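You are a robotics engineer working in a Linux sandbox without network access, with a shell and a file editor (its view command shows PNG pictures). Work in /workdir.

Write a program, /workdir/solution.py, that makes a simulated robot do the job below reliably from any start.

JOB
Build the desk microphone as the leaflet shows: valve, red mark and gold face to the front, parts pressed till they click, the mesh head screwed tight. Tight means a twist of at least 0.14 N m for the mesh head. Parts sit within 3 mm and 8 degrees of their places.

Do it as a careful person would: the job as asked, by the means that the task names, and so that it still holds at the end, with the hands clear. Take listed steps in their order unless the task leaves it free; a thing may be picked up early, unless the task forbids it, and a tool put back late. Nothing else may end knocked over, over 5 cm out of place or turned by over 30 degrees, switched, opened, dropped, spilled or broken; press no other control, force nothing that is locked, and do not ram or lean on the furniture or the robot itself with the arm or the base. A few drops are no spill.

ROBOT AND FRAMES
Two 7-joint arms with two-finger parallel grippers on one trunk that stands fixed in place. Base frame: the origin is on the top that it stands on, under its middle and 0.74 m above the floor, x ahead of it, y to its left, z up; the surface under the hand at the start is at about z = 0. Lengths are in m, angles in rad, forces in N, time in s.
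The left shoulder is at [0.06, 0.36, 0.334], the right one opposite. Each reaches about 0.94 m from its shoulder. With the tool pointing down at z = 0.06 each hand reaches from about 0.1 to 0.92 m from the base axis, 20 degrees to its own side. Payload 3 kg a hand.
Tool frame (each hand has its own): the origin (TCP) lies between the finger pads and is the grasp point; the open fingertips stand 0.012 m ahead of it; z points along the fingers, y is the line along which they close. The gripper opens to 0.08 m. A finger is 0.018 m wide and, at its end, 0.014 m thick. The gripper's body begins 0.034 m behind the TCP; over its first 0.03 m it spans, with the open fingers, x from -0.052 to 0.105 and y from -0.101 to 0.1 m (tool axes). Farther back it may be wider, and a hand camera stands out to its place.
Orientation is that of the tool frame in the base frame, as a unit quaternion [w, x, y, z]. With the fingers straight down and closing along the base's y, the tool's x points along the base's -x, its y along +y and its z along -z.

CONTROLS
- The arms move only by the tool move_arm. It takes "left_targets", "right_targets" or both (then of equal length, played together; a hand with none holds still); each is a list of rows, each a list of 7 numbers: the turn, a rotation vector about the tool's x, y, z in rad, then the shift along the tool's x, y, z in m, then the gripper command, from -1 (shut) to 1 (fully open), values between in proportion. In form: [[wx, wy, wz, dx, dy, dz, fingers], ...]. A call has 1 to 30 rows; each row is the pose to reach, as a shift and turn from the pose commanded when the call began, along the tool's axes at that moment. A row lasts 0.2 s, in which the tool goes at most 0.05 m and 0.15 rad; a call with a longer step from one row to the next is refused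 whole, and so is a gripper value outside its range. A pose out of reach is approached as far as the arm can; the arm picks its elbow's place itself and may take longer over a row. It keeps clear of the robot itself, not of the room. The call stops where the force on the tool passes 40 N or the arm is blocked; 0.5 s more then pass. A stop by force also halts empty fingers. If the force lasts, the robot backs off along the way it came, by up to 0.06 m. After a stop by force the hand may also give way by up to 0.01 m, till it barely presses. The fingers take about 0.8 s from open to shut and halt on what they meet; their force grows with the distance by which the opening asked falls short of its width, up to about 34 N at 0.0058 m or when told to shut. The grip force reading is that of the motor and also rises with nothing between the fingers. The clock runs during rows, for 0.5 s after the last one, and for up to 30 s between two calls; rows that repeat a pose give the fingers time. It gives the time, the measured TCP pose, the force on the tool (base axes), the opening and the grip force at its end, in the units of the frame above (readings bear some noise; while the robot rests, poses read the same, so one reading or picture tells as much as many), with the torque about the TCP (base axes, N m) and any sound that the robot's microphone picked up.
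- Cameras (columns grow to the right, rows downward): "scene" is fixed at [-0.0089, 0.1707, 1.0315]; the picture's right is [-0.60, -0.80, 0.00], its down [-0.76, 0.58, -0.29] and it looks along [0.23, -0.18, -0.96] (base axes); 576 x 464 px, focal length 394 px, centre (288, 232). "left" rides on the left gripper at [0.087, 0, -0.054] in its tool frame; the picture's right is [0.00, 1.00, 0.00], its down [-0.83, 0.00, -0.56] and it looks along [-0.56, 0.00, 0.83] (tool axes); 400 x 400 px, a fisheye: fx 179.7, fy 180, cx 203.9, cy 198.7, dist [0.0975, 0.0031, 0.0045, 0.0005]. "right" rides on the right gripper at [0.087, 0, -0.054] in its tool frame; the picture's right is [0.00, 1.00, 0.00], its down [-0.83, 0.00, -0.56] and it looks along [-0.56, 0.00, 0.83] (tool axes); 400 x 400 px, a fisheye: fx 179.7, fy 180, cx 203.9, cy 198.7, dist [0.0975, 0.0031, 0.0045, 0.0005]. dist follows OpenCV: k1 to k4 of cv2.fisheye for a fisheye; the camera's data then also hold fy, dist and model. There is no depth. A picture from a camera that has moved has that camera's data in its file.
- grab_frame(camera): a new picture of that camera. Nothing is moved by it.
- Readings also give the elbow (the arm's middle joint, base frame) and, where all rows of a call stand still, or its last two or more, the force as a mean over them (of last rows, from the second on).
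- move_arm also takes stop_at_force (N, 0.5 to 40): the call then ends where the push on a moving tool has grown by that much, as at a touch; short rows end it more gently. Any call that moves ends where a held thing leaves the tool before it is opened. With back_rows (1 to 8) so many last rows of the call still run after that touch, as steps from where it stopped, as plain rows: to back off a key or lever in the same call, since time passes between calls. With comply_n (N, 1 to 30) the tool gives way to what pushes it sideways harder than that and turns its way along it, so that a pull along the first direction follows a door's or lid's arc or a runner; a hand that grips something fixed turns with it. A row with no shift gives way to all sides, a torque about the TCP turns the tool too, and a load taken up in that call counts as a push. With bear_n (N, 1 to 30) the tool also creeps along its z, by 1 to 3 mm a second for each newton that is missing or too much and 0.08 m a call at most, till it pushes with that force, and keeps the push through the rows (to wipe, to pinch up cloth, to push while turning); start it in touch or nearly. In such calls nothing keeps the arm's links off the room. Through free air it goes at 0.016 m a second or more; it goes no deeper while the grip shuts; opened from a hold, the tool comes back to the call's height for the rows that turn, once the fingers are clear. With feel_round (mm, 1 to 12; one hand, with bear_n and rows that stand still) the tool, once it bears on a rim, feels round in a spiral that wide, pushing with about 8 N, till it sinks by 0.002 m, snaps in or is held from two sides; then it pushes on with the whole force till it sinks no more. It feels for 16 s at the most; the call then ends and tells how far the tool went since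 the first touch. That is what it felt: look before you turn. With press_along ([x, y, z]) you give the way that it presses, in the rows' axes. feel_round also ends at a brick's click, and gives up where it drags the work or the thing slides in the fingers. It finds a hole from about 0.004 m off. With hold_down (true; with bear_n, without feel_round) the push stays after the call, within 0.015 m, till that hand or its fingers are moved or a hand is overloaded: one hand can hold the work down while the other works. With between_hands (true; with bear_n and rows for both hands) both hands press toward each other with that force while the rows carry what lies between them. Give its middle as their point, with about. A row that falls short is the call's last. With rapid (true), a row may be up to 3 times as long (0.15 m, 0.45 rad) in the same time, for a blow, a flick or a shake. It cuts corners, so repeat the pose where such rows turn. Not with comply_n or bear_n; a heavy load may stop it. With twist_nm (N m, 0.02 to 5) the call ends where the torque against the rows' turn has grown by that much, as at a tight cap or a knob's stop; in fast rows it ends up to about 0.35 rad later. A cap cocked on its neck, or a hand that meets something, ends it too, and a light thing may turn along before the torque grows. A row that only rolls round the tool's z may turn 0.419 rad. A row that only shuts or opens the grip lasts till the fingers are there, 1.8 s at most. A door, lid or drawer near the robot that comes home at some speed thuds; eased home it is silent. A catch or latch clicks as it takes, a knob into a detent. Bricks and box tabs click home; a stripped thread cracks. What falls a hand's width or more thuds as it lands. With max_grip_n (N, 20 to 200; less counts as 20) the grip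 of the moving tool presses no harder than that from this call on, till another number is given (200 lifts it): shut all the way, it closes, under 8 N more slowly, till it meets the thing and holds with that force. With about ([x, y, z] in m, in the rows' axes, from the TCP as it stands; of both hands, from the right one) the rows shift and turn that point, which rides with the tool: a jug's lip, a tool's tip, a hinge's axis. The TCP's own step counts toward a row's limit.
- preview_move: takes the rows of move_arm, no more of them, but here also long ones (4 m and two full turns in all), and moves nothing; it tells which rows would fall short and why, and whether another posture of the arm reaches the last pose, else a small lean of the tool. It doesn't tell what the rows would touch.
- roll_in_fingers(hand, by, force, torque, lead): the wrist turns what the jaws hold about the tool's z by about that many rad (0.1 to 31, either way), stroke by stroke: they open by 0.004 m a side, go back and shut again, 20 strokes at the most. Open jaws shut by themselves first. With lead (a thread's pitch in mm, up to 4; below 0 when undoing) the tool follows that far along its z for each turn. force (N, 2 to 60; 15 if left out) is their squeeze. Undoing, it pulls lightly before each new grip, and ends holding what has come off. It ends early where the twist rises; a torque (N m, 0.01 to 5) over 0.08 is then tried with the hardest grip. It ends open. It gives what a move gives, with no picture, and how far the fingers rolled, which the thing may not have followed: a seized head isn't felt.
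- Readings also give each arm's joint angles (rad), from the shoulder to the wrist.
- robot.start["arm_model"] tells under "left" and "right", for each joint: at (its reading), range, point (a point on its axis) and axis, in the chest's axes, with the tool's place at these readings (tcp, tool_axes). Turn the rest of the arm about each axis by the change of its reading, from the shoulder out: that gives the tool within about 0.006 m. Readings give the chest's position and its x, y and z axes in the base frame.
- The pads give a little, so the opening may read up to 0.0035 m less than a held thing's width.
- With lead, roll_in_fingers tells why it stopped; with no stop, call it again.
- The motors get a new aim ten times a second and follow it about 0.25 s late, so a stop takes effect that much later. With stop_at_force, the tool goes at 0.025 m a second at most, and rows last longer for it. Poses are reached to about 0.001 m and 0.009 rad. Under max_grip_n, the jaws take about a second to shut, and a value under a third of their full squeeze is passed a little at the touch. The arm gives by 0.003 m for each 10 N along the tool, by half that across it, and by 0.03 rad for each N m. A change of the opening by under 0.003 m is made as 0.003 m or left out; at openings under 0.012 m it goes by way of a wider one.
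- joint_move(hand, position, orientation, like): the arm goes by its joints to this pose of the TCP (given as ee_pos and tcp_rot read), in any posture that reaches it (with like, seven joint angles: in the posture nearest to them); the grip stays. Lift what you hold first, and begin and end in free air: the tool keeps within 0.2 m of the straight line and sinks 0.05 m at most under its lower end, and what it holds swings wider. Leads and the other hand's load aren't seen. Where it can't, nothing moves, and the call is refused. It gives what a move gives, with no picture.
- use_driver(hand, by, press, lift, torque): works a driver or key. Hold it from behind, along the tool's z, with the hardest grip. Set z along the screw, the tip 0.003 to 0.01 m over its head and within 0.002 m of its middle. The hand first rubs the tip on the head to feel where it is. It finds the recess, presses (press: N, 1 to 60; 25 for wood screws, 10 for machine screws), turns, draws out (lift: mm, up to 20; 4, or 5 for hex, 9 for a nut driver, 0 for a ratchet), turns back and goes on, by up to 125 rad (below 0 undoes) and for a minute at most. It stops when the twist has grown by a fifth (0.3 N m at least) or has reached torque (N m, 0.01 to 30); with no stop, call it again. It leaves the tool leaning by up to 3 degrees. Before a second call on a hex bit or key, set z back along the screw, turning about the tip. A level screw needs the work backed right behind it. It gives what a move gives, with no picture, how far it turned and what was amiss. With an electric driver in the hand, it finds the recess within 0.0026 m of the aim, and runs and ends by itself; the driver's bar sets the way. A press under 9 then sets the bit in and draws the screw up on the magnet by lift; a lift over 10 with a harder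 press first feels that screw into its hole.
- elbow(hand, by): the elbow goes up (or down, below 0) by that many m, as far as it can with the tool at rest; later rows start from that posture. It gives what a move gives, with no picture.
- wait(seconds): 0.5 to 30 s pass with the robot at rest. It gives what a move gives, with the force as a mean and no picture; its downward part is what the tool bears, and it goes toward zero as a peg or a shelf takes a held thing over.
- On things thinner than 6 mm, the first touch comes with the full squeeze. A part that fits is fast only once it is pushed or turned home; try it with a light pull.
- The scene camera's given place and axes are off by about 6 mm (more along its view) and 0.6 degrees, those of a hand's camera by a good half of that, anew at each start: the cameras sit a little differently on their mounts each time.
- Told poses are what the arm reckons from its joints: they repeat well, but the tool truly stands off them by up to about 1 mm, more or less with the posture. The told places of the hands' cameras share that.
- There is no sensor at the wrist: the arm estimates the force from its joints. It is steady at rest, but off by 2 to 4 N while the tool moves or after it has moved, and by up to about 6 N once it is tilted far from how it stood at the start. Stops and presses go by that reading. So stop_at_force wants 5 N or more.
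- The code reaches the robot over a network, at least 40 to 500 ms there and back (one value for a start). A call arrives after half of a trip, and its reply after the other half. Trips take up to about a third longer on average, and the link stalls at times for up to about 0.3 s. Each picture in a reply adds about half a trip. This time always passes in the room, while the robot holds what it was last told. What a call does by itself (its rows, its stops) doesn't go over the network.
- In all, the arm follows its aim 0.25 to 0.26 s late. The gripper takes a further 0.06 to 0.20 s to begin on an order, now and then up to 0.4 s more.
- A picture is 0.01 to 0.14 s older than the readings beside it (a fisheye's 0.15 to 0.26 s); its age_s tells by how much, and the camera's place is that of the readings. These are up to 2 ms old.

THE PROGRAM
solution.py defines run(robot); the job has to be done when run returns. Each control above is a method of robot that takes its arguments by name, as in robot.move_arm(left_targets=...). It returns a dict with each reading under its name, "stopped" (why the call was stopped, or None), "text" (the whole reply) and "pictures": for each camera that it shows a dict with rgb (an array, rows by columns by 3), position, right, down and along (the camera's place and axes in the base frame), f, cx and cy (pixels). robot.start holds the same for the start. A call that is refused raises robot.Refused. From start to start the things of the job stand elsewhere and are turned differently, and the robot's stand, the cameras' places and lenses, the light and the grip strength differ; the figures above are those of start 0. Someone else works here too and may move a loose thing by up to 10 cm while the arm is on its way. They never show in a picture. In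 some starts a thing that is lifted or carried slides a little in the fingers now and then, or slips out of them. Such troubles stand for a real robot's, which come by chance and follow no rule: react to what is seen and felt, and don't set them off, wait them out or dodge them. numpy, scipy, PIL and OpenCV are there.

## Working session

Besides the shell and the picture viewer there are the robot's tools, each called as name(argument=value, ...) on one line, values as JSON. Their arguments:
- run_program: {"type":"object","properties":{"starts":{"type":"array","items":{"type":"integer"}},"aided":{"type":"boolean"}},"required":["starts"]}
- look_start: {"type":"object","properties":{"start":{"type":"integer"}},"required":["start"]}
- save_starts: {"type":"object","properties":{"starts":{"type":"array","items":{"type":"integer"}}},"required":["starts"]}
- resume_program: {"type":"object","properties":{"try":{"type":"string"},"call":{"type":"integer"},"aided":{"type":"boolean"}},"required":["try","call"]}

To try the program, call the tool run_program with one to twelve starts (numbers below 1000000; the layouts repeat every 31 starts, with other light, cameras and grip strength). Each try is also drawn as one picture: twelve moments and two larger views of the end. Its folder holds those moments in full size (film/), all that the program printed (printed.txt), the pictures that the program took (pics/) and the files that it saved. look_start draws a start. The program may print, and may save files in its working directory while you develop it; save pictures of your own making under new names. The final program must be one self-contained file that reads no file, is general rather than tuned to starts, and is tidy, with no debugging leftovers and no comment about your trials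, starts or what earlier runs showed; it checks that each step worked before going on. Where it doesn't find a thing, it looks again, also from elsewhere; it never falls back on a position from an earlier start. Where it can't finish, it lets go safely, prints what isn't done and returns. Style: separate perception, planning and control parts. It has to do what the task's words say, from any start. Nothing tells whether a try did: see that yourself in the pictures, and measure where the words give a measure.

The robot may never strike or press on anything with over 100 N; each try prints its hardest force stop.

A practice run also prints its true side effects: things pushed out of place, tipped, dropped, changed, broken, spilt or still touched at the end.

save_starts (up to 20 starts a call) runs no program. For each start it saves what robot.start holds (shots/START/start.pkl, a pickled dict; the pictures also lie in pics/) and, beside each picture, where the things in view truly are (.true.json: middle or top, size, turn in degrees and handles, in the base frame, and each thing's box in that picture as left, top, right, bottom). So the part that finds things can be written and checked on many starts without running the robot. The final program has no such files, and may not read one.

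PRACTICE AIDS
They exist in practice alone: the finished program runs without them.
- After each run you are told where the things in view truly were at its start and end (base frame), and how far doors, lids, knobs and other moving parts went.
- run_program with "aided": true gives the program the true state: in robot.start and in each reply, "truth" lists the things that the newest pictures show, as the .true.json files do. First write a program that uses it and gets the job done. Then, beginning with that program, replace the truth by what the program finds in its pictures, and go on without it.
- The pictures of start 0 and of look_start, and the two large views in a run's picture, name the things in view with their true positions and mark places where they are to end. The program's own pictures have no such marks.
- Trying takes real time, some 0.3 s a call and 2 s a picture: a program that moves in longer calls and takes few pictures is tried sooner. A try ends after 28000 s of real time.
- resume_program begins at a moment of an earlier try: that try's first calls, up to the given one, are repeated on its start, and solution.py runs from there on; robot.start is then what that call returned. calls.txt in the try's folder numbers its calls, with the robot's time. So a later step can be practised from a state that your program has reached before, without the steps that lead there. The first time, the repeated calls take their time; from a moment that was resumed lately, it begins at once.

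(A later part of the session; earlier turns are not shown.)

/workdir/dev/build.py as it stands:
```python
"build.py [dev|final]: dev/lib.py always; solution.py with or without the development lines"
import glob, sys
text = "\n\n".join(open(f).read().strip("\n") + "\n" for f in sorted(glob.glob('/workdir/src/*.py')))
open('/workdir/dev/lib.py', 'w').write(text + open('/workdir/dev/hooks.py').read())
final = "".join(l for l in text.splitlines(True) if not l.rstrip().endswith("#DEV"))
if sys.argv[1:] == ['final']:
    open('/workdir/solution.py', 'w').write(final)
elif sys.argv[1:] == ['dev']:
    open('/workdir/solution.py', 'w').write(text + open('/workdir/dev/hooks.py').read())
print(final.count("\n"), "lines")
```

```bash
cd /workdir && sed -n 331,680p src/6_job.py
```

```text
            found = fit_along_rack(view.behind(self.bench.bodies(part)), part.at(place @ pose(turn=(0, part.lean, 0))))
            log('   face', found.pose, found.support, found.count, view.eye * 1000)  #DEV
            if found.support >= 0.5:
                self.bench.places[part] = pose((found.pose - place)[:3, 3]) @ place

    def see_load(self, arm, view, margin):
        """Notes where the held part sits in the fingers. Returns whether that is about where it was gripped.

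        A slide counts as seen if it suits the view better by the margin.
        """
        part = self.bench.held
        note('load', part=part.name, hand=arm.hand, mount=arm.mount, held=arm.load.pose)  #DEV
        log('   TRUE SLIDE', true_slide(arm, part))  #DEV
        found = fit_held(view, arm.gripped, arm.tool)
        slid = found if part.slot else fit_slid(view, arm.gripped, arm.tool)
        log('   held', found.pose @ inverse(arm.gripped.pose), found.support, 'slid', inverse(found.pose) @ slid.pose, slid.support)  #DEV
        shift, turn = apart(slid.pose, found.pose)
        margin *= 0.7 if shift > 8 * MM else 1
        has_slid = slid.support >= max(found.support + margin, 0.55) and (shift > 2.5 * MM or turn > 0.09)
        if has_slid or found.support >= 0.35:
            arm.load = part.at(slid.pose if has_slid else found.pose)
        if part is PLATE:
            arm.load = PLATE.at(inverse(arm.tool) @ best_turn([view], PLATE, arm.tool @ arm.load.pose))
        return bool(part.slot) or not has_slid and found.support >= 0.5 - margin

    def see_seat(self, arm, part, view):
        """Where the held part is to end, by a view of the foot and of the part that takes it."""
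        view = view.behind([part.at(arm.tool @ arm.load.pose)])
        self.check_things(view, FOOT)
        seat = self.bench.seat(part)
        if part.base:
            base = part.base.at(self.bench.place(part.base))
            view = view.behind(self.bench.bodies(part.base))
            found = fit([view], base, freedom(0.6 * MM, 0.6 * MM), reaches=(3, 2, 1.5))
            log('   base', part.base.name, pose((found.pose - base.pose)[:3, 3]), found.support, found.count)  #DEV
            if found.support >= 0.5:
                seat = pose((found.pose - base.pose)[:3, 3]) @ seat
        return seat

    def see_fitted(self, arm, part):
        """Whether a part sits in its place on the microphone, as far as a fresh look shows."""
        view = arm.look().behind(self.bench.bodies(part))
        place = self.bench.place(part)
        found = fit([view], part.at(place), freedom(1 * MM, 1 * MM, 2 * MM, yaw=0.03 * part.keyed))
        log('after', inverse(self.bench.seat(part)) @ found.pose, found.support, found.count)  #DEV
        note('after', part=part.name, hand=arm.hand, mount=arm.mount, place=place)  #DEV
        return found.count < 30 or found.support >= 0.35 and length((found.pose - place)[:3, 3]) < 3 * MM


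class Fitter:
    """Takes one part at a time and presses it home."""

    FIRM, HARDEST = 13, 30  # presses: for a part without a latch, and the most for one with (N)
    HEAD_DROP = 2.5 * MM  # the head is let go just above its thread, where it centres itself
    AWKWARD = 6           # a transfer that costs more is split in two if that is easier

    def __init__(self, scout):
        self.scout, self.pilot, self.bench = scout, scout.pilot, scout.bench
        self.arms = scout.arms
        self.arm = self.hold = self.source = None  # of the part that is held
        self.badly_held = False
        self.slides = Counter()                    # how often each part has seemed to slide

    def install(self, part):
        """One try at fitting a part, from wherever the last try ended."""
        if self.arm and not self.holds_on():
            self.note_fall()
        self.scout.locate_missing()
        if self.badly_held:
            self.put_down()
        for _ in range(3):
            if lying := self.bench.lying(part):
                self.stand_up(lying)
                self.scout.locate_missing()
        if not self.arm:
            self.fetch(part)
        self.set_in(part)

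    def note_fall(self):
        part = self.bench.held.itself
        self.bench.last_seen[part] = self.arm.tool[:3, 3]
        self.bench.fell.add(part)
        self.let_go(0)

    # ---- taking

    def transfer(self, part, holds, source, targets):
        """The best way to take a part at source and set it at one of the targets."""
        def spaces(arm, hold):
            taking = self.pilot.free_space(arm, pick_opening(hold))
            return taking, self.pilot.free_space(arm, release_opening(hold), part)

        return cheapest(plan_transfer(part, hold, source, targets, [spaces(arm, hold) for arm in self.arms.values()])
                        for hold in holds)

    def fetch(self, part):
        """Picks a part up for setting it in; out of a tight corner, by way of a free spot on the bench."""
        if part not in self.bench.places:
            raise Trouble(f"the {part.name} does not stand upright")
        source, seat = self.bench.places[part], self.bench.seat(part)
        plan = self.transfer(part, [part.hold], source, [seat])
        if plan.cost > self.AWKWARD and not part.slot:
            for spot in parking_spots(self.bench.obstacles(part), 3):
                parking = standing(*spot, yaw_of(seat))
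                detour = self.transfer(part, [part.hold, *part.spare_holds], source, [parking])
                if (detour.cost + 3 < plan.cost
                        and self.transfer(part, [part.hold], parking, [seat]).cost < self.AWKWARD):
                    self.pick(part, detour)
                    self.put_down([parking])
                    plan = self.transfer(part, [part.hold], parking, [seat])
                    break
        self.pick(part, plan)

    def righting(self, lying, source, spots):
        """The best way to stand up a part that lies at source: in its slot, or else on one of the spots.

        On a spot it is let go as straight as the hand allows.
        """
        if lying.part.slot:
            slots = [self.bench.slot(lying.part) @ standing(0, 0, yaw) @ inverse(lying.rest) for yaw in (0, math.pi)]
            return self.transfer(lying, [lying.hold], source, slots)
        plan = Transfer()
        for share in (0.2, 0.45, 0.7):
            if plan.cost > 1.5 * self.AWKWARD:
                plan = cheapest([plan, self.transfer(lying, [lying.hold], source, righted(lying, spots, share))])
        return plan

    def stand_up(self, lying):
        """Stands a fallen part up. One that lies awkwardly for that is only laid on a free spot for now."""
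        source, spots = self.bench.places[lying], parking_spots(self.bench.obstacles(lying), 3)
        plan = righting = self.righting(lying, source, spots)
        log('righting', float(plan.cost))  #DEV
        if plan.cost > 2 * self.AWKWARD:
            laid = [standing(*spot, yaw) for spot in spots for yaw in np.radians(np.arange(0, 360, 45))]
            detours = [self.transfer(lying, [lying.hold, *lying.spare_holds], source, [place]) for place in laid]
            plan = next((detour for detour in sorted(detours, key=lambda detour: detour.cost)
                         if detour.cost + 6 < plan.cost
                         and self.righting(lying, detour.target, spots).cost < 2 * self.AWKWARD), plan)
        self.pick(lying, plan)
        if plan is righting and lying.part.slot:
            arm, part = self.arm, lying.part
            arm.load = arm.gripped = part.at(arm.load.pose @ inverse(plan.target) @ self.bench.slot(part))
            self.bench.held = part
            self.put_down()
        else:
            self.put_down([plan.target])
            self.bench.lose(lying)

    def pick(self, part, plan):
        if plan.hand is None:
            self.bench.lose(part)
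            raise Trouble(f"neither hand can get at the {part.name}")
        log('plan', part.name, plan.hand, 'cost', float(plan.cost), 'pitch %.0f' % -math.degrees(math.asin(plan.take.low[2, 0])), plan.take.posture.round(1), 'slack %.0f' % (plan.take.slack * 1000))  #DEV
        arm, opening = self.arms[plan.hand], pick_opening(plan.hold)
        grip = inverse(self.bench.places[part]) @ plan.take.low
        arm.fingers(opening)
        if part.slot and plan.hold.flat:
            self.scout.see_face(arm, part)
        self.pilot.approach(arm, plan.take)
        low = self.scout.see_standing(arm, part) @ grip
        if best_stroke(self.pilot.free_space(arm, opening), low, plan.take.height, least=-0.005).posture is None:
            raise Trouble(f"the {part.name} has to be taken another way")
        try:
            self.grasp(arm, part, plan.hold, grip, low)
        except Trouble:
            arm.fingers(opening)
            arm.move(raised(low, plan.take.height), 0.08)
            raise
        fake_racked(arm, part)  #DEV
        arm.rise(0.02, 0.04) or arm.move(raised(low, plan.take.height), 0.1)
        self.check_grip()

    def grasp(self, arm, part, hold, grip, low):
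        if stopped := arm.move(raised(low, 0.03), 0.08) or arm.move(low, 0.025, stop_at_force=10):
            log('stop', stopped[:60])  #DEV
            arm.barred.append(low)
            self.bench.lose(part)
            raise Trouble(f"the fingers did not get down to the {part.name}")
        place = self.scout.see_between_fingers(arm, part)
        error = inverse(place @ grip) @ arm.tool
        log('at grip', error)  #DEV
        if length(error[:3, 3]) > 0.8 * MM or hold.flat and length(turn_of(error)) > 0.025:
            arm.move(place @ grip @ inverse(arm.tool) @ arm.aim, 0.02)
        held = inverse(arm.tool) @ place
        if hold.flat:
            point = np.array(hold.point) * MM
            held = pose(carried(held, point), turn_of(inverse(grip))) @ pose(-point)
        held[1, 3] -= carried(held, np.array(hold.point) * MM)[1]
        fake_slide(arm, part)  #DEV
        arm.fingers(0, max_grip_n=200)
        log('gripped', 'gap %.1f' % (arm.gap * 1000), arm.reading('finger_force'), arm.reading('wrist_force'))  #DEV
        if not self.gap_fits(arm, hold):
            self.bench.lose(part)
            raise Trouble(f"the fingers missed the {part.name}")
        self.arm, self.hold, self.source = arm, hold, self.bench.places.pop(part)
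        arm.load = arm.gripped = part.at(held)
        self.bench.held = part
        arm.look(); note('gripped', part=part.name, hand=arm.hand, mount=arm.mount, held=held); true_slide(arm, part, True)  #DEV

    @staticmethod
    def gap_fits(arm, hold):
        return max(0.4, hold.width - 5) < arm.gap / MM < hold.width + 2

    def holds_on(self):
        return self.gap_fits(self.arm, self.hold)

    def check_hold(self):
        if not self.holds_on():
            raise Trouble(f"the {self.bench.held.name} slipped out of the fingers")

    def check_grip(self):
        """Sees that the part is still held as it was gripped. Returns the view."""
        self.check_hold()
        view = self.arm.look()
        self.check_hold()
        if not self.scout.see_load(self.arm, view, margin=0.2 + 0.06 * self.slides[self.bench.held]):
            self.slides[self.bench.held] += 1
            self.take_anew("has slid in the fingers")
        return view

    def take_anew(self, reason):
        self.badly_held = True
        raise Trouble(f"the {self.bench.held.name} {reason}")

    # ---- setting down

    def stroke_to(self, target):
        arm, part = self.arm, self.bench.held
        space = self.pilot.free_space(arm, release_opening(self.hold))
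        return plan_setting(part, arm.load.pose, target, space, arm.joints)

    def put_down(self, places=()):
        """Stands the held part at one of the places, or else where it came from; a part of the rack, in its slot."""
        arm, part = self.arm, self.bench.held
        places = [self.bench.slot(part)] if part.slot else [*places, self.source, *self.free_spots()]
        strokes = map(self.stroke_to, places)
        if not (stroke := next((stroke for stroke in strokes if stroke.posture is not None), None)):
            raise Trouble(f"there is no place to put the {part.name} down")
        self.pilot.approach(arm, stroke)
        self.check_hold()
        stood, view = stroke.low @ arm.load.pose, arm.look()
        self.scout.see_load(arm, view, margin=0.12 if self.badly_held else 0.2)
        self.scout.check_things(view.behind([part.at(arm.tool @ arm.load.pose)]))
        low = stood @ inverse(arm.load.pose)
        if not part.slot:
            self.touch_down(low)
        elif not self.lower(part, low):
            self.probe(part, low)
        self.bench.places[part] = stood
        if self.badly_held:
            self.bench.fell.add(part.itself)
        self.let_go(stroke.height)

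    def free_spots(self):
        return [standing(*spot, yaw_of(self.source)) for spot in parking_spots(self.bench.obstacles(), 5)]

    def touch_down(self, low):
        """Lowers the held part until the bench bears it, however far it may have slid."""
        arm = self.arm
        if not arm.move(raised(low, 0.028), 0.025, stop_at_force=6):
            arm.move(raised(low, -0.01), 0.01, stop_at_force=6)
        log('down %.1f' % (self.height_over(low) * 1000))  #DEV

    def give_up(self):
        """Gets rid of a part that is still held: back to its place if that can be done, else onto the bench."""
        with suppress(Trouble):
            if self.arm and self.holds_on():
                persist(self.put_down, tries=2)
        if self.arm and self.holds_on():
            with suppress(Trouble):
                self.pilot.approach(self.arm, cheapest(map(self.stroke_to, self.free_spots())))
            self.arm.rise(-self.arm.tool[2, 3], 0.02, stop_at_force=6)
        if self.arm:
            self.let_go(0.08)

    def set_in(self, part):
        arm, rig = self.arm, self.arm.rig
        stroke = self.stroke_to(self.bench.seat(part))
        if stroke.posture is None or self.hold is not part.hold:
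            self.take_anew("has to be taken another way")
        self.pilot.approach(arm, stroke)
        due = self.bench.latches + part.clicks
        try:
            home = self.line_up(part, stroke.low)
            if part is HEAD:
                self.cap(raised(home, self.HEAD_DROP))
            else:
                if not self.lower(part, home):
                    home = self.gauge(part, home) if part.slot else home
                    self.probe(part, home)
                self.fasten(part, home, due)
        except Trouble:
            arm.rise(stroke.low[2, 3] + stroke.height - arm.aim[2, 3], 0.03, stop_at_force=25)
            raise
        self.bench.fitted[part] = inverse(self.bench.places[FOOT]) @ self.bench.seat(part)
        self.bench.latches = max(due, rig.latched)
        self.let_go(stroke.height + 0.01)
        if rig.latched < due and part is not HEAD or not self.scout.see_fitted(arm, part):
            raise Defect(f"the {part.name} did not stay in its place")

    def line_up(self, part, home):
        """Brings the held part just over its seat. Returns the tool pose at which it is home."""
        arm = self.arm
        for height in (0.004, 0.003):
            yaw = yaw_of(home @ arm.load.pose)
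            seat = self.scout.see_seat(arm, part, self.check_grip())
            home = (seat if part.keyed else standing(*seat[:2, 3], yaw, seat[2, 3])) @ inverse(arm.load.pose)
            if arm.settle(raised(home, part.entry * MM + height), 0.025, stop_at_force=10):
                log('early %.1f' % (self.height_over(home) * 1000), arm.reading('wrist_force'))  #DEV
                if self.height_over(home) > (part.entry + 6) * MM and not part.slot:
                    self.take_anew("touches too early")
        log('before', inverse(raised(home, part.entry * MM + height)) @ arm.tool)  #DEV
        return home

    def height_over(self, home):
        return self.arm.tool[2, 3] - home[2, 3]

    def lower(self, part, home):
        """Lowers the held part until something bears it. Returns whether it is then in its place."""
        arm, snug = self.arm, part.snug * MM
        for _ in range(6):
            stopped = None
            for level, speed in ((0.008, 0.015), (-0.005, 0.008)):
                if not stopped and arm.aim[2, 3] > home[2, 3] + level:
                    stopped = arm.rise(home[2, 3] + level - arm.aim[2, 3], speed, stop_at_force=6)
            touch = self.height_over(home)
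            log('touch %.1f' % (touch * 1000), arm.reading('wrist_force'), (arm.tool - home)[:2, 3] * 1000)  #DEV
            if stopped == FELL_SHORT:
                arm.barred.append(home)
                raise Trouble(stopped)
            if touch > snug:
                arm.push(7)
                arm.push(4)
                log('borne %.1f' % (self.height_over(home) * 1000), arm.reading('wrist_force'), (arm.tool - home)[:2, 3] * 1000)  #DEV
                arm.ease()
            if not snug < self.height_over(home) < touch - 1.5 * MM:
                break
        return self.height_over(home) <= snug or arm.rig.latched > self.bench.latches

    def gauge(self, part, home):
        """Feels beside the hole how far a part has slid, which the camera misses edge on. Returns its true home."""
        arm = self.arm
        top = raised(home, part.entry * MM + min(self.height_over(home) + 3 * MM, HOVER))
        for above in (top, top @ pose((0, 3.5 * MM, 0))):
            arm.move(above, 0.025)
        arm.move(raised(arm.aim, home[2, 3] + (part.entry - 1) * MM - top[2, 3]), 0.008, stop_at_force=6)
        slide = self.height_over(home) - part.entry * MM
        log('gauge %.1f' % (slide * 1000), arm.reading('wrist_force'))  #DEV
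        if slide < 2.5 * MM:
            return home
```

```bash
cd /workdir && sed -n 681,960p src/6_job.py; cat dev/hooks.py
```

```text
        arm.load = arm.gripped = part.at(inverse(raised(home, slide)) @ home @ arm.load.pose)
        return raised(home, slide)

    def probe(self, part, home):
        """Gets the held part down into its place, trying ever farther aside while it meets a rim."""
        axes = np.column_stack([unit(np.cross(home[:3, 1], UP)), home[:3, 1]])
        for offset in probe_offsets(part):
            self.arm.rise(0.005, 0.02)
            self.arm.settle(raised(pose(axes @ offset) @ home, self.height_over(home)), 0.01)
            self.check_hold()
            if self.lower(part, home):
                return
        self.badly_held = not part.slot
        raise Trouble(f"the {part.name} does not go in")

    def press(self, part, home, due):
        """Presses ever harder until the latch clicks; a part that has none is pressed down firmly."""
        arm, floor = self.arm, min(self.height_over(home) - 3 * MM, -2.5 * MM)
        P = []  #DEV
        for step in (8, *[3] * 24):
            arm.push(step)
            P.append('%.1f:%.0f,%.0f,%.0f' % (self.height_over(home) * 1000, *arm.force))  #DEV
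            pressed = arm.rig.latched >= due and (part.clicks or arm.force[2] >= self.FIRM)
            if pressed or arm.force[2] >= self.HARDEST or self.height_over(home) < floor:
                break
        log('press', *P)  #DEV
        arm.ease()

    def fasten(self, part, home, due):
        """Presses a part home and opens the fingers. Unless all latches then hold, it is gripped anew as it sits."""
        arm = self.arm
        for _ in range(3):
            self.press(part, home, due)
            arm.fingers(release_opening(self.hold), rows=3)
            if arm.rig.latched >= due:
                return
            arm.rise(max(1.5 * MM - self.height_over(home), 0), 0.02)
            arm.fingers(0)
        self.badly_held = not part.slot
        raise Trouble(f"the {part.name} does not click")

    def cap(self, above_thread):
        """Lowers the head over the capsule without leaning on anything: a sideways push unlatches the plate."""
        for _ in range(3):
            if not self.arm.move(above_thread, 0.012, stop_at_force=6):
                return
            log('cap stop %.1f' % (self.height_over(above_thread) * 1000), self.arm.reading('wrist_force'))  #DEV
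            if self.height_over(above_thread) < 2 * MM:
                return
        self.take_anew("does not go over the capsule")

    def let_go(self, rise):
        arm, opening = self.arm, release_opening(self.hold)
        if arm.opening != opening:
            arm.fingers(opening)
        if rise and self.bench.held is SCREEN and self.hold is not SCREEN.hold:  # the fingers are under its disc
            arm.move(arm.aim @ pose((0, 0, -0.03)), 0.025, stop_at_force=10)
        arm.load = self.arm = self.hold = self.bench.held = None
        self.badly_held = False
        if rise:
            arm.rise(rise)


class HeadDriver:
    """Screws the head down, stroke by stroke.

    The plate under the head unlatches at a sideways push of a few newtons. So the fingers first feel for the
    head's axis, close in two stages and only when they stand on it, and the robot listens after every step.
    """

    GRIP_HEIGHT = 34.5 * MM
    WIDE, NARROW = 0.07, 0.0575       # openings for coming down, and between grips
    GRIP_FORCE = 11                   # the fingers slip before the foot turns (N)
    GIVE = 0.15 * MM                  # of finger and microphone, for each newton that the grip's motor feels
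    STEP = 0.16                       # rad
    FREE_RUN, LONGEST_RUN = 18.2, 30  # the head turns freely for at least and at most so long (rad)
    TIGHT = 0.15                      # N m; the reading is noisy, so the head has to bear that in three strokes
    MARK_ASTRAY = math.radians(12)    # what is allowed, and what the picture may be off

    def __init__(self, scout):
        self.scout, self.pilot, self.bench = scout, scout.pilot, scout.bench
        self.turned = 0.0
        self.arm = self.span = None
        self.origin = None            # the tool on the head's axis, turned as it is for a grip
        self.width = None             # the opening at which both fingers just touch

    def tighten(self):
        self.scout.locate_missing()
        seat = self.bench.seat(HEAD)
        sweep = cheapest(plan_sweep(self.pilot.free_space(arm, self.WIDE), carried(seat, UP * self.GRIP_HEIGHT),
                                    yaw_of(seat)) for arm in self.pilot.arms.values())
        if sweep.hand is None:
            raise Trouble("neither hand can turn the mesh head")
        log('sweep', sweep.hand, sweep.stroke.posture.round(1), sweep.span, inverse(seat) @ sweep.stroke.low)  #DEV
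        self.arm = arm = self.pilot.arms[sweep.hand]
        arm.fingers(self.WIDE)
        self.pilot.approach(arm, sweep.stroke)
        self.scout.check_things(arm.look(), FOOT)
        self.origin, self.span = sweep.stroke.low.copy(), sweep.span
        self.origin[:2, 3] = self.bench.seat(HEAD)[:2, 3]
        try:
            if stopped := arm.move(self.origin, 0.025, stop_at_force=8):
                raise Trouble(f"the fingers did not get round the mesh head: {brief(stopped)}")
            self.feel_axis()
            self.screw()
            self.check_mark()
        finally:
            arm.fingers(self.WIDE)
            arm.rise(sweep.stroke.height)

    @property
    def popped(self):
        return self.arm.rig.latched < self.bench.latches

    @property
    def off_axis(self):
        """Where the tool stands from the head's axis, along and across its fingers as they are turned for a grip."""
        return (inverse(self.origin) @ self.arm.tool)[:2, 3]

    def tool_at(self, angle, along=0.0, down=0.0):
        return self.origin @ pose(turn=(0, 0, angle)) @ pose((along, 0, down))

    def spin(self, angle, **offsets):
        """Turns the tool about the head's axis by the last joint alone."""
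        turn = angle - turn_of(inverse(self.origin) @ self.arm.tool)[2]
        stopped = self.arm.swing(spun(self.arm.hand, self.arm.joints, turn), self.tool_at(angle, **offsets))
        if stopped and "left the tool" not in stopped:
            raise Trouble(f"the hand does not turn: {brief(stopped)}")

    def touch(self, angle, side):
        """Moves the open hand sideways till a finger meets the head. Returns how far off the axis that was."""
        arm, start = self.arm, self.tool_at(angle)
        for shift in np.arange(0.7, 7, 0.35) * MM:
            arm.move(start @ pose((0, side * shift, 0)), 0.01)
            if (push := arm.reading("finger_force")) > 0.55:
                reached = (inverse(start) @ arm.tool)[1, 3]
                note('touch', shift=shift, reached=reached, push=push)  #DEV
                arm.move(start, 0.01)
                return reached - side * push * self.GIVE
        raise Trouble("the fingers do not feel the mesh head")

    def feel_axis(self):
        """Finds the head's axis and width by touching it from four sides."""
        directions, middles, plays = [], [], []
        self.arm.fingers(self.NARROW + 4 * MM)
        self.arm.fingers(self.NARROW)
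        for angle in (self.span, 0):
            self.spin(angle)
            ends = [self.touch(angle, side) for side in (1, -1)]
            directions.append(self.tool_at(angle)[:2, 1])
            middles.append(np.mean(ends))
            plays.append(ends[0] - ends[1])
        log('axis', np.linalg.solve(directions, middles) * 1000, 'plays', np.array(plays) * 1000, [n['push'] for n in _REC['notes'] if n['kind'] == 'touch'][-4:])  #DEV
        if abs(plays[0] - plays[1]) > 1.5 * MM or not 1.5 * MM < np.mean(plays) < 7 * MM:
            raise Trouble("the fingers' touches on the mesh head do not agree")
        self.origin[:2, 3] += np.linalg.solve(directions, middles)
        self.width = self.NARROW - np.mean(plays) - 0.6 * MM
        self.relatch()

    def line_up(self):
        """Turns the open hand back for a grip, and shakes its joints loose till it stands midway round the head."""
        self.spin(0)
        for tolerance in np.linspace(0.35, 0.7, 12) * MM:
            if abs(error := self.off_axis[1]) < tolerance:
                return
            note('nudge', error=error)  #DEV
            aim = self.arm.aim @ pose((0, -0.3 * error, 0))
            self.arm.play([aim @ pose(turn=(0, 0, turn)) for turn in (0.06, 0.12, 0.06, 0)])
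        raise Trouble("the hand does not settle on the mesh head's axis")

    def grip(self):
        self.line_up()
        self.arm.fingers(self.width + 1.1 * MM, rows=3)
        self.arm.fingers(self.width - self.GRIP_FORCE / GRIP_STIFFNESS - 0.1 * MM, rows=2)
        excess = self.arm.reading("finger_force") - self.GRIP_FORCE
        self.width += 0.3 * np.clip(excess, -4, 4) / GRIP_STIFFNESS

    def relatch(self):
        """A plate that has come unlatched takes again when it is set straight and let go."""
        for _ in range(3):
            if self.popped:
                self.grip()
                self.spin(0, down=2 * MM)
                self.arm.fingers(self.NARROW, rows=8)
        if self.popped:
            raise Defect("the head plate came unlatched")

    def screw(self):
        """Runs the head down in long strokes, then feels for the tight spot in short ones."""
        twists = [0.0]
        while sum(twist >= self.TIGHT for twist in twists) < 3:
            if self.turned > self.LONGEST_RUN:
                raise Defect("the mesh head does not get tight")
            angle = 0.1 if twists[-1] >= 0.09 else np.clip(self.FREE_RUN - self.turned, 0.2, self.span)
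            twists.append(self.stroke(angle))

    def stroke(self, angle):
        """Grips, turns and lets go. Returns the twist that the head bore at the end."""
        arm = self.arm
        self.grip()
        along = self.off_axis[0]
        p0 = self.off_axis * 1000; track = [np.zeros(2)]  #DEV
        reached, step = 0.0, angle / math.ceil(angle / self.STEP - 0.01)
        while reached < angle - step / 2 and not self.popped:
            reached += step
            self.spin(reached, along=along, down=0.6 * MM + reached * HEAD_LEAD)
            track.append((inverse(self.tool_at(reached, along)) @ arm.tool)[:2, 3] * 1000)  #DEV
        if (popped := self.popped) and reached:
            reached -= step / 2
            self.spin(reached, along=along, down=2 * MM)
        self.turned += reached
        borne = arm.reading("moment")[2]
        f1 = arm.reading("finger_force")  #DEV
        arm.fingers(self.NARROW, rows=3)
        note('stroke', angle=angle, turned=self.turned, F=f1, twist=borne - arm.reading("moment")[2], p0=p0, track=np.abs(track).max(), truth=truth_of(arm.rig, 'mesh head', 'head plate', 'microphone foot'))  #DEV
        if popped:
            self.relatch()
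            self.feel_axis()
            return 0.0
        return borne - arm.reading("moment")[2]

    def check_mark(self):
        """Sees that the plate has not turned along with the head."""
        self.spin(0)
        view = self.arm.look().behind(self.bench.bodies(PLATE))
        place = self.bench.place(PLATE)
        turned = best_turn([view], PLATE, place)
        S = [n for n in _REC['notes'] if n['kind'] == 'stroke']; log('strokes', len(S), 'nudges', sum(n['kind'] == 'nudge' for n in _REC['notes']), 'max off %.1f' % max(n['track'] for n in S), ' '.join('%.1f:%.0fN:%.0f' % (n['turned'], n['F'], n['twist'] * 100) for n in S[-8:]), S[-1]['truth'])  #DEV
        log('mark', inverse(place) @ turned)  #DEV
        note('mark', hand=self.arm.hand, mount=self.arm.mount, place=place)  #DEV
        if apart(turned, place)[1] > self.MARK_ASTRAY:
            raise Defect("the red mark has turned away from the front")


def persist(step, *arguments, tries=8):
    """Tries a step until it goes without trouble."""
    for tries_left in reversed(range(tries)):
        try:
            return step(*arguments)
        except Trouble as trouble:
            log('TROUBLE', trouble)  #DEV
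            if not tries_left:
                raise
            print(f"Trying again: {trouble}.")


def run(robot):
    rig = Rig(robot)
    pilot = Pilot(rig, Bench())
    scout = Scout(pilot)
    fitter = Fitter(scout)
    steps = [("find the parts", scout.survey)]
    for part in STEPS:
        steps.append((f"fit the {part.name}", partial(fitter.install, part)))
        if part is HEAD:
            steps.append(("screw the mesh head tight", HeadDriver(scout).tighten))
    restore_state(rig, pilot.bench, steps)  #DEV
    try:
        while steps:
            log('-----', steps[0][0]); note_state(rig, pilot.bench, steps[0][0])  #DEV
            persist(steps[0][1])
            steps.pop(0)
        print("The microphone is built.")
    except (Trouble, Defect) as reason:
        log('GAVE UP', reason)  #DEV
        print(f"Stopped: {reason}. Not done: {', '.join(name for name, _ in steps)}.")
    fitter.give_up()
    for arm in rig.arms.values():
        with suppress(Trouble):
            persist(pilot.rest, arm, tries=3)


# ---- development only: recorder and log
import pickle as _pickle, time as _time, traceback as _tb
_REC = dict(calls=[], notes=[], log=[]); _TRUTH = {}
def ps(T): return '%s %s' % ((T[:3, 3] * 1000).round(1), np.degrees(turn_of(T)).round(1))
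def log(*a):
    t = _REC['calls'][-1]['reply'].get('time', 0) if _REC['calls'] and _REC['calls'][-1].get('reply') else 0
    _REC['log'].append('%3d %4.0f ' % (len(_REC['calls']), t or 0) + ' '.join(ps(x) if np.shape(x) == (4, 4) else '%.2f' % x if isinstance(x, float) else str(x) for x in a))
def note(kind, **k): _REC['notes'].append(dict(kind=kind, call=len(_REC['calls']), **k))
def truth_of(rig, *names):
    return ' '.join('%s %s/%.0f/%s' % (t['name'][-5:], t['yaw'], t['foot_top_z'][0] * 1000, t.get('tilt')) for t in rig.readings.get('truth') or () if t['name'] in names)
def true_slide(arm, part, first=False):
    key = {'green board': 'board', 'left knob': 'knob', 'right knob': 'knob'}.get(part.name, part.name)
    ts = [t for t in arm.rig.readings.get('truth') or () if t['name'].endswith(key)]
    if not ts: return None
    t = min(ts, key=lambda t: length(np.array(t['centre']) - arm.tool[:3, 3]))
    p = carried(inverse(arm.tool), np.array(t['centre'])) * 1000
    if first: _TRUTH['p'] = p
    return '%s tilt %s' % ((p - _TRUTH.get('p', p)).round(1), t.get('tilt'))
def note_state(rig, bench, step):
    note('state', step=step, places={t.name: p.tolist() for t, p in bench.places.items()}, fitted={t.name: p.tolist() for t, p in bench.fitted.items()},
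         latched=rig.latched, arms={h: dict(mount=a.mount.tolist(), opening=a.opening) for h, a in rig.arms.items()})
def restore_state(rig, bench, steps):
    S = globals().get('STATE')
    if not S: return
    T = {t.name: t for t in [FOOT, RACK, LEAFLET, *STEPS]}
    bench.places.update({T[n]: np.array(p) for n, p in S['places'].items()}); bench.fitted.update({T[n]: np.array(p) for n, p in S['fitted'].items()})
    rig.latched = bench.latches = S["latched"]
    for h, a in rig.arms.items(): a.mount, a.opening = np.array(S['arms'][h]['mount']), S['arms'][h]['opening']
    while steps[0][0] != S['step']: steps.pop(0)
    if S.get('count'): del steps[S['count']:]
def _pack(reply):
    r = dict(reply); r['pictures'] = {c: {**p, 'rgb': cv2.imencode('.png', np.asarray(p['rgb']))[1]} for c, p in (r.get('pictures') or {}).items()}
    return r
class _Proxy:
    def __init__(s, robot): s._r = robot; s.start = robot.start; s.Refused = robot.Refused; _REC['start'] = _pack(robot.start)
    def __getattr__(s, name):
        def call(**a):
            e = dict(name=name, args=a); _REC['calls'].append(e)
            try: r = getattr(s._r, name)(**a)
            except s.Refused as x:
                e['refused'] = str(x); log('REFUSED', name, x); raise
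            e['reply'] = _pack(r)
            extra = [l[:150] for l in r['text'].split('\n') if l.startswith(('heard', 'the ', 'fingers rolled'))]
            if r.get('stopped'): extra.append('stop: ' + r['stopped'][:90])
            if extra: log('   ~', name, *extra)
            return r
        return call
_run = run
def run(robot):
    np.set_printoptions(precision=3, suppress=True, linewidth=170); t = _time.time()
    try: _run(_Proxy(robot))
    except Exception:
        log(_tb.format_exc()); print(_tb.format_exc()[-600:])
    finally:
        log('real %.0f s, cpu %.0f s' % (_time.time() - t, _time.process_time()))
        _pickle.dump(_REC, open('rec.pkl', 'wb')); open('log.txt', 'w').write('\n'.join(_REC['log']) + '\n')
FAKE = 0; _FAKED = set()
def fake_slide(arm, part):
    lim = {RING: (4, 6), CAN: (20, 20), FRAME: (22, 20), SLEEVE: (22, 25), PLATE: (5, 5), HEAD: (24, 28), KNOBS[0]: (6, 10), KNOBS[1]: (6, 10)}.get(part)
    if not lim or part in _FAKED or not FAKE: return
    _FAKED.add(part); R = np.random.default_rng(int(abs(arm.tool[0, 3]) * 1e6))
    if R.random() > FAKE: return
    d, t = R.uniform(0.15, 1) * lim[0], R.uniform(-1, 1) * lim[1] * R.random() ** 0.5 * (R.random() < 0.6)
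    log('FAKE slide', part.name, float(d), float(t)); arm.move(raised(arm.aim, d * MM) @ pose(turn=(0, math.radians(t), 0)), 0.03, stop_at_force=10)
DROP = 0; _DROPPED = set()
def fake_drop(pilot, arm, path):
    part = pilot.bench.held
    if not DROP or not arm.load or not path or part.slot or part.itself in _DROPPED or part.itself is not part: return path
    _DROPPED.add(part); R = np.random.default_rng(int(abs(arm.tool[0, 3]) * 1e6))
    if R.random() > DROP * (0.2 if part in (RING, FRAME, PLATE) else 1): return path
    a, b = arm.joints, path[0]; s = R.uniform(0.05, 0.75); arm.swing(a + s * (b - a))
    way = (arm_frames(arm.hand, a + (s + 0.05) * (b - a))[TOOL] - arm.tool)[:3, 3]; v = R.uniform(0.01, 0.04); way = unit(way) * v
    T = [pose(way * k) @ arm.aim for k in (1, 2, 3)]; log('FAKE drop', part.name, 'from', arm.tool[:3, 3], 'speed', float(v * 5))
    arm.opening = arm.gap + 0.008; arm.play(T); arm.fingers(0); arm.rig.call('wait', seconds=1)
    log('FAKE fell', str([(t['centre'], t.get('tilt')) for t in arm.rig.readings.get('truth') or () if t['name'].endswith(part.name[-4:])]))
    raise Trouble('dropped')
RDROP = {}
def fake_racked(arm, part):
    "drops a racked part just after its pick: name -> (height, offset)"
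    if part.name not in RDROP: return
    R = np.random.default_rng(int(abs(arm.tool[0, 3]) * 1e6)); h, off = RDROP.pop(part.name); off = unit(R.normal(size=2)) * off
    arm.move(pose((*off * MM, h * MM)) @ arm.aim, 0.04); log('FAKE rdrop', part.name, off)
    arm.opening = arm.gap + 0.006; arm.play([raised(arm.aim, 0.004 * k) for k in range(1, 9)]); arm.fingers(0); arm.rig.call('wait', seconds=1); arm.look()
    log('FAKE fell', str([(t['centre'], t.get('tilt')) for t in arm.rig.readings.get('truth') or () if t['name'].endswith(part.name[-4:])]))
    raise Trouble('dropped')
```

```bash
cd /workdir && mkdir -p dev/src_ctx12 && cp src/*.py dev/src_ctx12/ && ls runs | tail -14 && python dev/resume.py 'fit the pop screen' 0 066_start116 066_start122 066_start117 066_start127 066_start124 && echo "RDROP = {'pop screen': (35, 3)}" >> solution.py; cat dev/S dev/L
```

```text
066_start125
066_start126
066_start127
066_start129
066_start130
066_start132
067_start1
067_start2
067_start3
067_start4
067_start5
067_start6
067_start7
067_start8
066_start116 call 725 time 959.2 ['725 959.2 s wait']
066_start122 call 857 time 1283.4 ['857 1283.4 s wait']
066_start117 call 729 time 1035.1 ['729 1036.9 s move_arm']
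066_start127 call 722 time 948.5 ['722 948.5 s wait']
066_start124 call 748 time 899.7 ['748 899.7 s grab_frame']
#!/bin/bash
# short summary of runs matching a prefix
for d in /workdir/runs/$1*; do echo "== $(basename $d) $(tail -1 $d/log.txt | tr -s ' ')"; grep -E "FAKE|early|TROUBLE|GAVE|Traceback|Error|strokes| mark |heard: (pop|thud|crack)|REFUSED" $d/log.txt | sed 's/  */ /g; s/\[ /[/g; s/ \]/]/g' | cut -c1-${2:-170}
python - $d <<'PY'
import sys,re,numpy as np
part=''; out=[]
for l in open(sys.argv[1]+'/log.txt'):
    if '-----' in l: part=l.split('-----')[1].strip().split()[-1]
    m=re.search(r'TRUE SLIDE \[(.*)\] tilt (\S+)',l)
    if m:
        p=np.array(m[1].split(),float)
        if np.abs(p).max()>1.6 or float(m[2])>2: out.append(f'{l.split()[0]} {part} {p} t{m[2]}')
if out: print('SLIDES',*out,sep='; ')
PY
done
#!/bin/bash
cut -c1-${2:-175} /workdir/runs/$1/log.txt | sed 's/  */ /g; s/stop: stopped in row/STOP/; s/the force on the tool changed.*//; s/\[ /[/g; s/ \]/]/g'
```

resume_program(try="066_start116", call=725, aided=true)

```text
start 116: the program ran to its end; ended at 1206 s after 150 calls; force stops 0; side effects: none; picture: runs/068_start116/film.png
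truly, at the start (base frame, m): microphone foot middle [0.237, -0.061, 0.025], turned -95.0 degrees; damper ring middle [0.218, 0.067, 0.005], turned -105.0 degrees; green amplifier board middle [0.32, -0.21, 0.036], turned -90.0 degrees; body sleeve middle [0.215, 0.268, 0.035], turned -70.0 degrees; transformer can middle [0.311, 0.098, 0.016], turned -67.0 degrees; microphone frame middle [0.132, -0.207, 0.041], turned -77.0 degrees; glass valve middle [0.315, -0.275, 0.038], turned -90.0 degrees; head plate middle [0.24, -0.279, 0.011], turned -113.0 degrees; gold capsule middle [0.315, -0.33, 0.037], turned -90.0 degrees; mesh head middle [0.189, 0.181, 0.032], turned -112.0 degrees; cream knob middle [0.288, 0.149, 0.009], turned -86.0 degrees; cream knob middle [0.309, 0.239, 0.009], turned -64.0 degrees; pop screen middle [0.315, -0.405, 0.091], turned -90.0 degrees; microphone leaflet middle [0.527, 0.12, 0.133], turned -105.0 degrees
truly, at the end (base frame, m): microphone foot middle [0.237, -0.062, 0.025], turned -95.0 degrees; damper ring middle [0.249, -0.062, 0.033], turned -125.0 degrees; body sleeve middle [0.25, -0.062, 0.091], turned -90.0 degrees; transformer can middle [0.28, -0.011, 0.045], turned -72.0 degrees; microphone frame middle [0.249, -0.063, 0.079], turned -95.0 degrees; head plate middle [0.249, -0.063, 0.131], turned -95.0 degrees; mesh head middle [0.249, -0.063, 0.167], turned -132.0 degrees; cream knob middle [0.202, -0.004, 0.039], turned -76.0 degrees; cream knob middle [0.193, -0.112, 0.039], turned -114.0 degrees; pop screen middle [0.19, -0.058, 0.115], turned 85.0 degrees
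Trying again: dropped.
Trying again: the fallen pop screen has to be taken another way.
The microphone is built.
```

resume_program(try="066_start127", call=722, aided=true)

```text
start 127: the program ran to its end; ended at 1081 s after 76 calls; force stops 0; side effects: none; picture: runs/069_start127/film.png
truly, at the start (base frame, m): microphone foot middle [0.307, -0.051, 0.025], turned -70.0 degrees; damper ring middle [0.222, 0.109, 0.005], turned -87.0 degrees; green amplifier board middle [0.32, -0.21, 0.036], turned -90.0 degrees; body sleeve middle [0.307, 0.308, 0.035], turned -79.0 degrees; transformer can middle [0.355, 0.108, 0.016], turned -69.0 degrees; microphone frame middle [0.106, -0.142, 0.041], turned -89.0 degrees; glass valve middle [0.315, -0.275, 0.038], turned -90.0 degrees; head plate middle [0.15, -0.241, 0.011], turned -99.0 degrees; gold capsule middle [0.315, -0.33, 0.037], turned -90.0 degrees; mesh head middle [0.135, 0.064, 0.032], turned -103.0 degrees; cream knob middle [0.249, 0.172, 0.009], turned -57.0 degrees; cream knob middle [0.295, 0.227, 0.009], turned -84.0 degrees; pop screen middle [0.315, -0.405, 0.091], turned -90.0 degrees; microphone leaflet middle [0.593, -0.114, 0.133], turned -88.0 degrees
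truly, at the end (base frame, m): microphone foot middle [0.307, -0.05, 0.025], turned -70.0 degrees; damper ring middle [0.318, -0.046, 0.033], turned -112.0 degrees; body sleeve middle [0.319, -0.046, 0.091], turned -58.0 degrees; transformer can middle [0.324, 0.013, 0.045], turned -79.0 degrees; microphone frame middle [0.318, -0.046, 0.079], turned -70.0 degrees; head plate middle [0.318, -0.046, 0.131], turned -71.0 degrees; mesh head middle [0.318, -0.046, 0.167], turned -84.0 degrees; cream knob middle [0.251, -0.013, 0.039], turned -38.0 degrees; cream knob middle [0.288, -0.115, 0.039], turned -93.0 degrees; pop screen middle [0.263, -0.066, 0.115], turned -70.0 degrees
Trying again: dropped.
The microphone is built.
```

```bash
cd /workdir && dev/L 068_start116 150 | grep -v '~' | head -60; echo; dev/L 069_start127 150 | grep -v '~' | head -40
```

```text
 0 0 ----- fit the pop screen
 0 0 plan pop screen left cost 5.31 pitch 30 [1. 0.7 0.3 1.5 0. 0.5 -0.4] slack 4
 5 0 face [314.1 -406.6 5.] [0. 0. -0.2] 0.89 87 [189.359 -373.024 297.755]
 8 0 racked [314.3 -406.5 5.] [0. 0.1 -0.2] 0.84 115
 12 0 racked [314.3 -406.5 5.] [0. 0.1 -0.2] 0.85 139
 12 0 at grip [0.2 0. -0.] [-0. 0.1 -0.1]
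 13 978 gripped gap 5.6 41.70 [-1.7, 2.9, -0.7]
 16 981 FAKE rdrop pop screen [-0.071 2.999]
 21 0 FAKE fell [([0.364, -0.462, 0.007], 93)]
 21 0 TROUBLE dropped
 25 0 search fallen pop screen [370.3 -514.2 0.] [0. 0. -82.2] 0.82 0.69 0
 30 0 search fallen pop screen [372.1 -512.6 0.] [0. 0. -80.1] 0.87 0.81 1
 33 0 search fallen pop screen [372.1 -512.3 0.] [0. 0. -79.6] 0.84 0.83 2
 33 0 righting 3.40
 33 0 plan fallen pop screen right cost 3.40 pitch -30 [-0.6 0. 0.2 2.7 0.6 0.8 0.4] slack 5
 37 0 check fallen pop screen [371.5 -512. 0.] [0. 0. -81.6] 0.69 85
 37 0 TROUBLE the fallen pop screen has to be taken another way
 37 0 righting 12.46
 37 0 plan fallen pop screen right cost 3.04 pitch 10 [-0.2 0.2 0.1 2.5 2.7 -0.4 -1.4] slack 5
 41 0 check fallen pop screen [371.3 -512.1 0.] [0. 0. -81.8] 0.59 119
 45 0 check fallen pop screen [372.4 -511.4 0.] [0. 0. -81.2] 0.40 162
 45 0 at grip [-0.3 -0.4 -0.1] [0. 0.1 0.5]
 46 1048 gripped gap 13.0 42.00 [0.4, 2.1, 0.7]
 52 0 TRUE SLIDE None
 52 0 held [0.6 -1. -0.] [0. -0. -0.1] 0.38 slid [-0.4 1.6 -1.1] [0. 4.1 -0.2] 0.53
 53 0 REFUSED joint_move it found no way there; nothing moved
 63 0 TRUE SLIDE None
 63 0 held [0.3 -0.6 0.4] [0. 0.1 -0.1] 0.32 slid [-0.8 1.2 -1.8] [0. 4.6 -0.1] 0.62
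 65 1080 down 0.0
 73 0 search fallen pop screen [259.8 180.1 0.] [0. 0. 134.3] 0.71 0.62 1
 76 0 search fallen pop screen [259.6 179.4 0.] [0. 0. 135.5] 0.66 0.67 2
 76 0 righting 2.19
 76 0 plan fallen pop screen right cost 2.19 pitch 0 [1.5 0.4 -0.3 2.2 0.2 0.6 1.7] slack 5
 80 0 check fallen pop screen [259.4 180.2 0.] [0. 0. 135.1] 0.84 117
 84 0 check fallen pop screen [259.3 180.2 0.] [0. 0. 134.9] 0.72 208
 84 0 at grip [0.2 0.2 -0.] [-0.2 -0.2 -0.1]
 85 1113 gripped gap 13.0 42.10 [-0.6, 1.0, -1.6]
 91 0 TRUE SLIDE None
 91 0 held [0.4 -0.3 -0.9] [0. -0.9 -0.] 0.72 slid [-0. 0. -0.2] [0. 0.8 -0.] 0.76
 97 0 TRUE SLIDE [-39.9 0. -60.6] tilt 1
 97 0 held [-0.8 0.5 -0.5] [0. -0.7 0.1] 0.83 slid [0. 0. -0.] [0. 0. -0.] 0.83
 98 1136 touch 11.5 [1.9, 0.2, -2.9] [-0.13 1.134]
100 1138 borne 11.7 [0.6, 0.1, 1.0] [-0.03 0.834]
105 1145 touch -1.2 [1.6, 0.9, -0.1] [0.47 0.634]
108 1149 plan pop screen left cost 5.31 pitch 30 [1. 0.7 0.3 1.5 0. 0.5 -0.4] slack 4
115 0 face [314.1 -407.1 5.] [-0. -0. -0.2] 0.89 87 [189.261 -372.726 298.462]
118 0 racked [315. -407. 5.] [0. 0. -0.2] 0.89 115
122 0 racked [315.1 -407. 5.] [0. 0.1 -0.2] 0.82 139
122 0 at grip [-0.2 0.2 -0.1] [0.1 0. 0.1]
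123 1171 gripped gap 5.3 42.00 [-1.7, 1.1, 0.3]
129 0 TRUE SLIDE [0.6 0.6 -0.8] tilt 0
129 0 held [0.3 -0.4 -0.3] [-0. -0. -0.] 0.74 slid [0. -0. 0.] [0. 0. 0.] 0.74
133 0 TRUE SLIDE [0. 0.2 -0.1] tilt 0
133 0 held [0.3 -0.4 -0.4] [0. -0.1 -0.1] 0.68 slid [-0. 0. 0.] [0. -0. -0.] 0.68
133 0 check foot [236.3 -63.5 0.] [0. 0. -5.] 0.91 52
136 0 TRUE SLIDE [0.3 0.4 -0.1] tilt 0
136 0 held [0.4 -0.4 -0.4] [0. -0.2 -0.] 0.68 slid [0. -0. 0.] [0. -0. -0.] 0.68
136 0 check foot [236.4 -63.1 0.] [0. 0. -5.] 0.91 50
137 1189 before [-0.2 -0.3 -0.2] [-0. 0.1 0.1]
139 1192 touch 1.1 [-1.5, 0.4, 0.1] [0.018 0.048]

 0 0 ----- fit the pop screen
 0 0 plan pop screen left cost 5.19 pitch 30 [1. 0.7 0.3 1.5 0. 0.5 -0.4] slack 4
 4 0 face [316.3 -405.7 5.] [0. 0. -0.2] 0.87 89 [196.655 -372.36 293.264]
 7 0 racked [316.2 -405.6 5.] [0. 0. -0.2] 0.84 118
 11 0 racked [316. -405.4 5.] [0. 0.1 -0.2] 0.79 142
 11 0 at grip [0. 0.2 0.3] [-0. 0.2 0.2]
 12 964 gripped gap 5.5 40.30 [0.5, 1.0, 0.5]
 15 968 FAKE rdrop pop screen [1.101 -2.791]
 20 0 FAKE fell [([0.321, -0.397, 0.092], 8)]
 20 0 TROUBLE dropped
 24 0 search pop screen [315.3 -550.5 21.3] [-70.6 1. -1.3] 0.62 0.10 1
 29 0 search pop screen [318.3 -410.4 4.1] [-9.8 0.6 -0.4] 0.74 0.10 1
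 32 0 search pop screen [314.4 -406.2 5.7] [-6.2 4.4 -0.4] 0.88 0.10 2
 32 0 plan pop screen left cost 5.28 pitch 31 [0.9 0.7 0.3 1.5 0.1 0.4 -0.5] slack 4
 38 0 face [315.9 -407.3 5.7] [-6.2 4.4 -0.4] 0.88 90 [205.957 -357.254 292.468]
 41 0 racked [315.3 -407.1 5.7] [-6.2 4.7 -0.4] 0.90 125
 45 0 racked [315.2 -407. 5.7] [-6.2 4.6 -0.4] 0.83 138
 45 0 at grip [-0. 0.3 -0.5] [-0.3 0. -0.1]
 46 1046 gripped gap 5.5 40.00 [0.2, 2.1, 2.9]
 52 0 TRUE SLIDE [0.2 0.1 -0.6] tilt 8
 52 0 held [0.4 0.4 -0.2] [-0. -0.1 0.] 0.71 slid [0. -0. 0.] [-0. -0. 0.] 0.71
 55 0 TRUE SLIDE [0.1 0.5 -0.9] tilt 0
 55 0 held [0.2 0.3 -0.1] [0. -0.2 0.] 0.76 slid [0. 0. 0.] [0. -0. 0.] 0.76
 55 0 check foot [308. -51.7 0.] [0. 0. 20.1] 0.90 54
 58 0 TRUE SLIDE [-0.1 0.5 -0.8] tilt 0
 58 0 held [0.3 0.4 -0.1] [0. -0.1 0.] 0.78 slid [0. -0. 0.] [0. -0. -0.] 0.78
 58 0 check foot [308.1 -51.7 0.] [0. 0. 20.] 0.91 49
 60 1060 before [-0.7 -0.1 -0.2] [-0.2 -0.2 0.]
 62 1064 touch 0.7 [1.7, -1.0, 0.8] [0.153 0.245]
 69 1070 press 0.5:-1,2,6 0.7:-1,4,7 0.6:-1,1,7 0.6:0,3,10 0.5:0,3,10 0.4:-1,2,14 -0.7:-1,7,15
 74 0 after [0.3 0.3 -0.8] [0. 0. 0.3] 0.90 114
 76 1081 real 120 s, cpu 36 s
```

View /workdir/runs/068_start116/film.png

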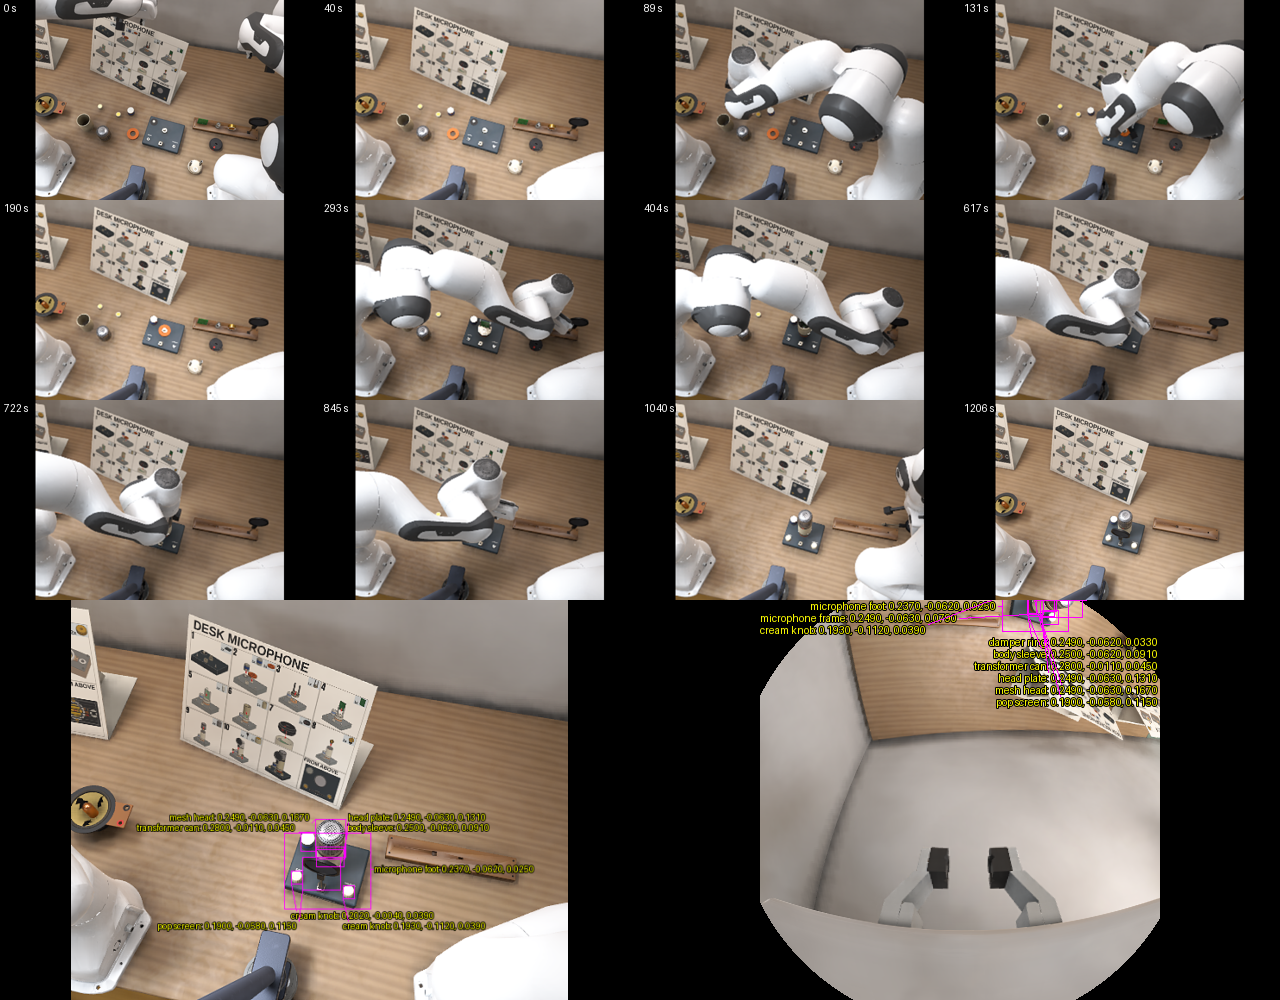

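```bash
cd /workdir && python dev/resume.py 'fit the pop screen' 0 066_start124
```

```text
066_start124 call 748 time 899.7 ['748 899.7 s grab_frame']
```

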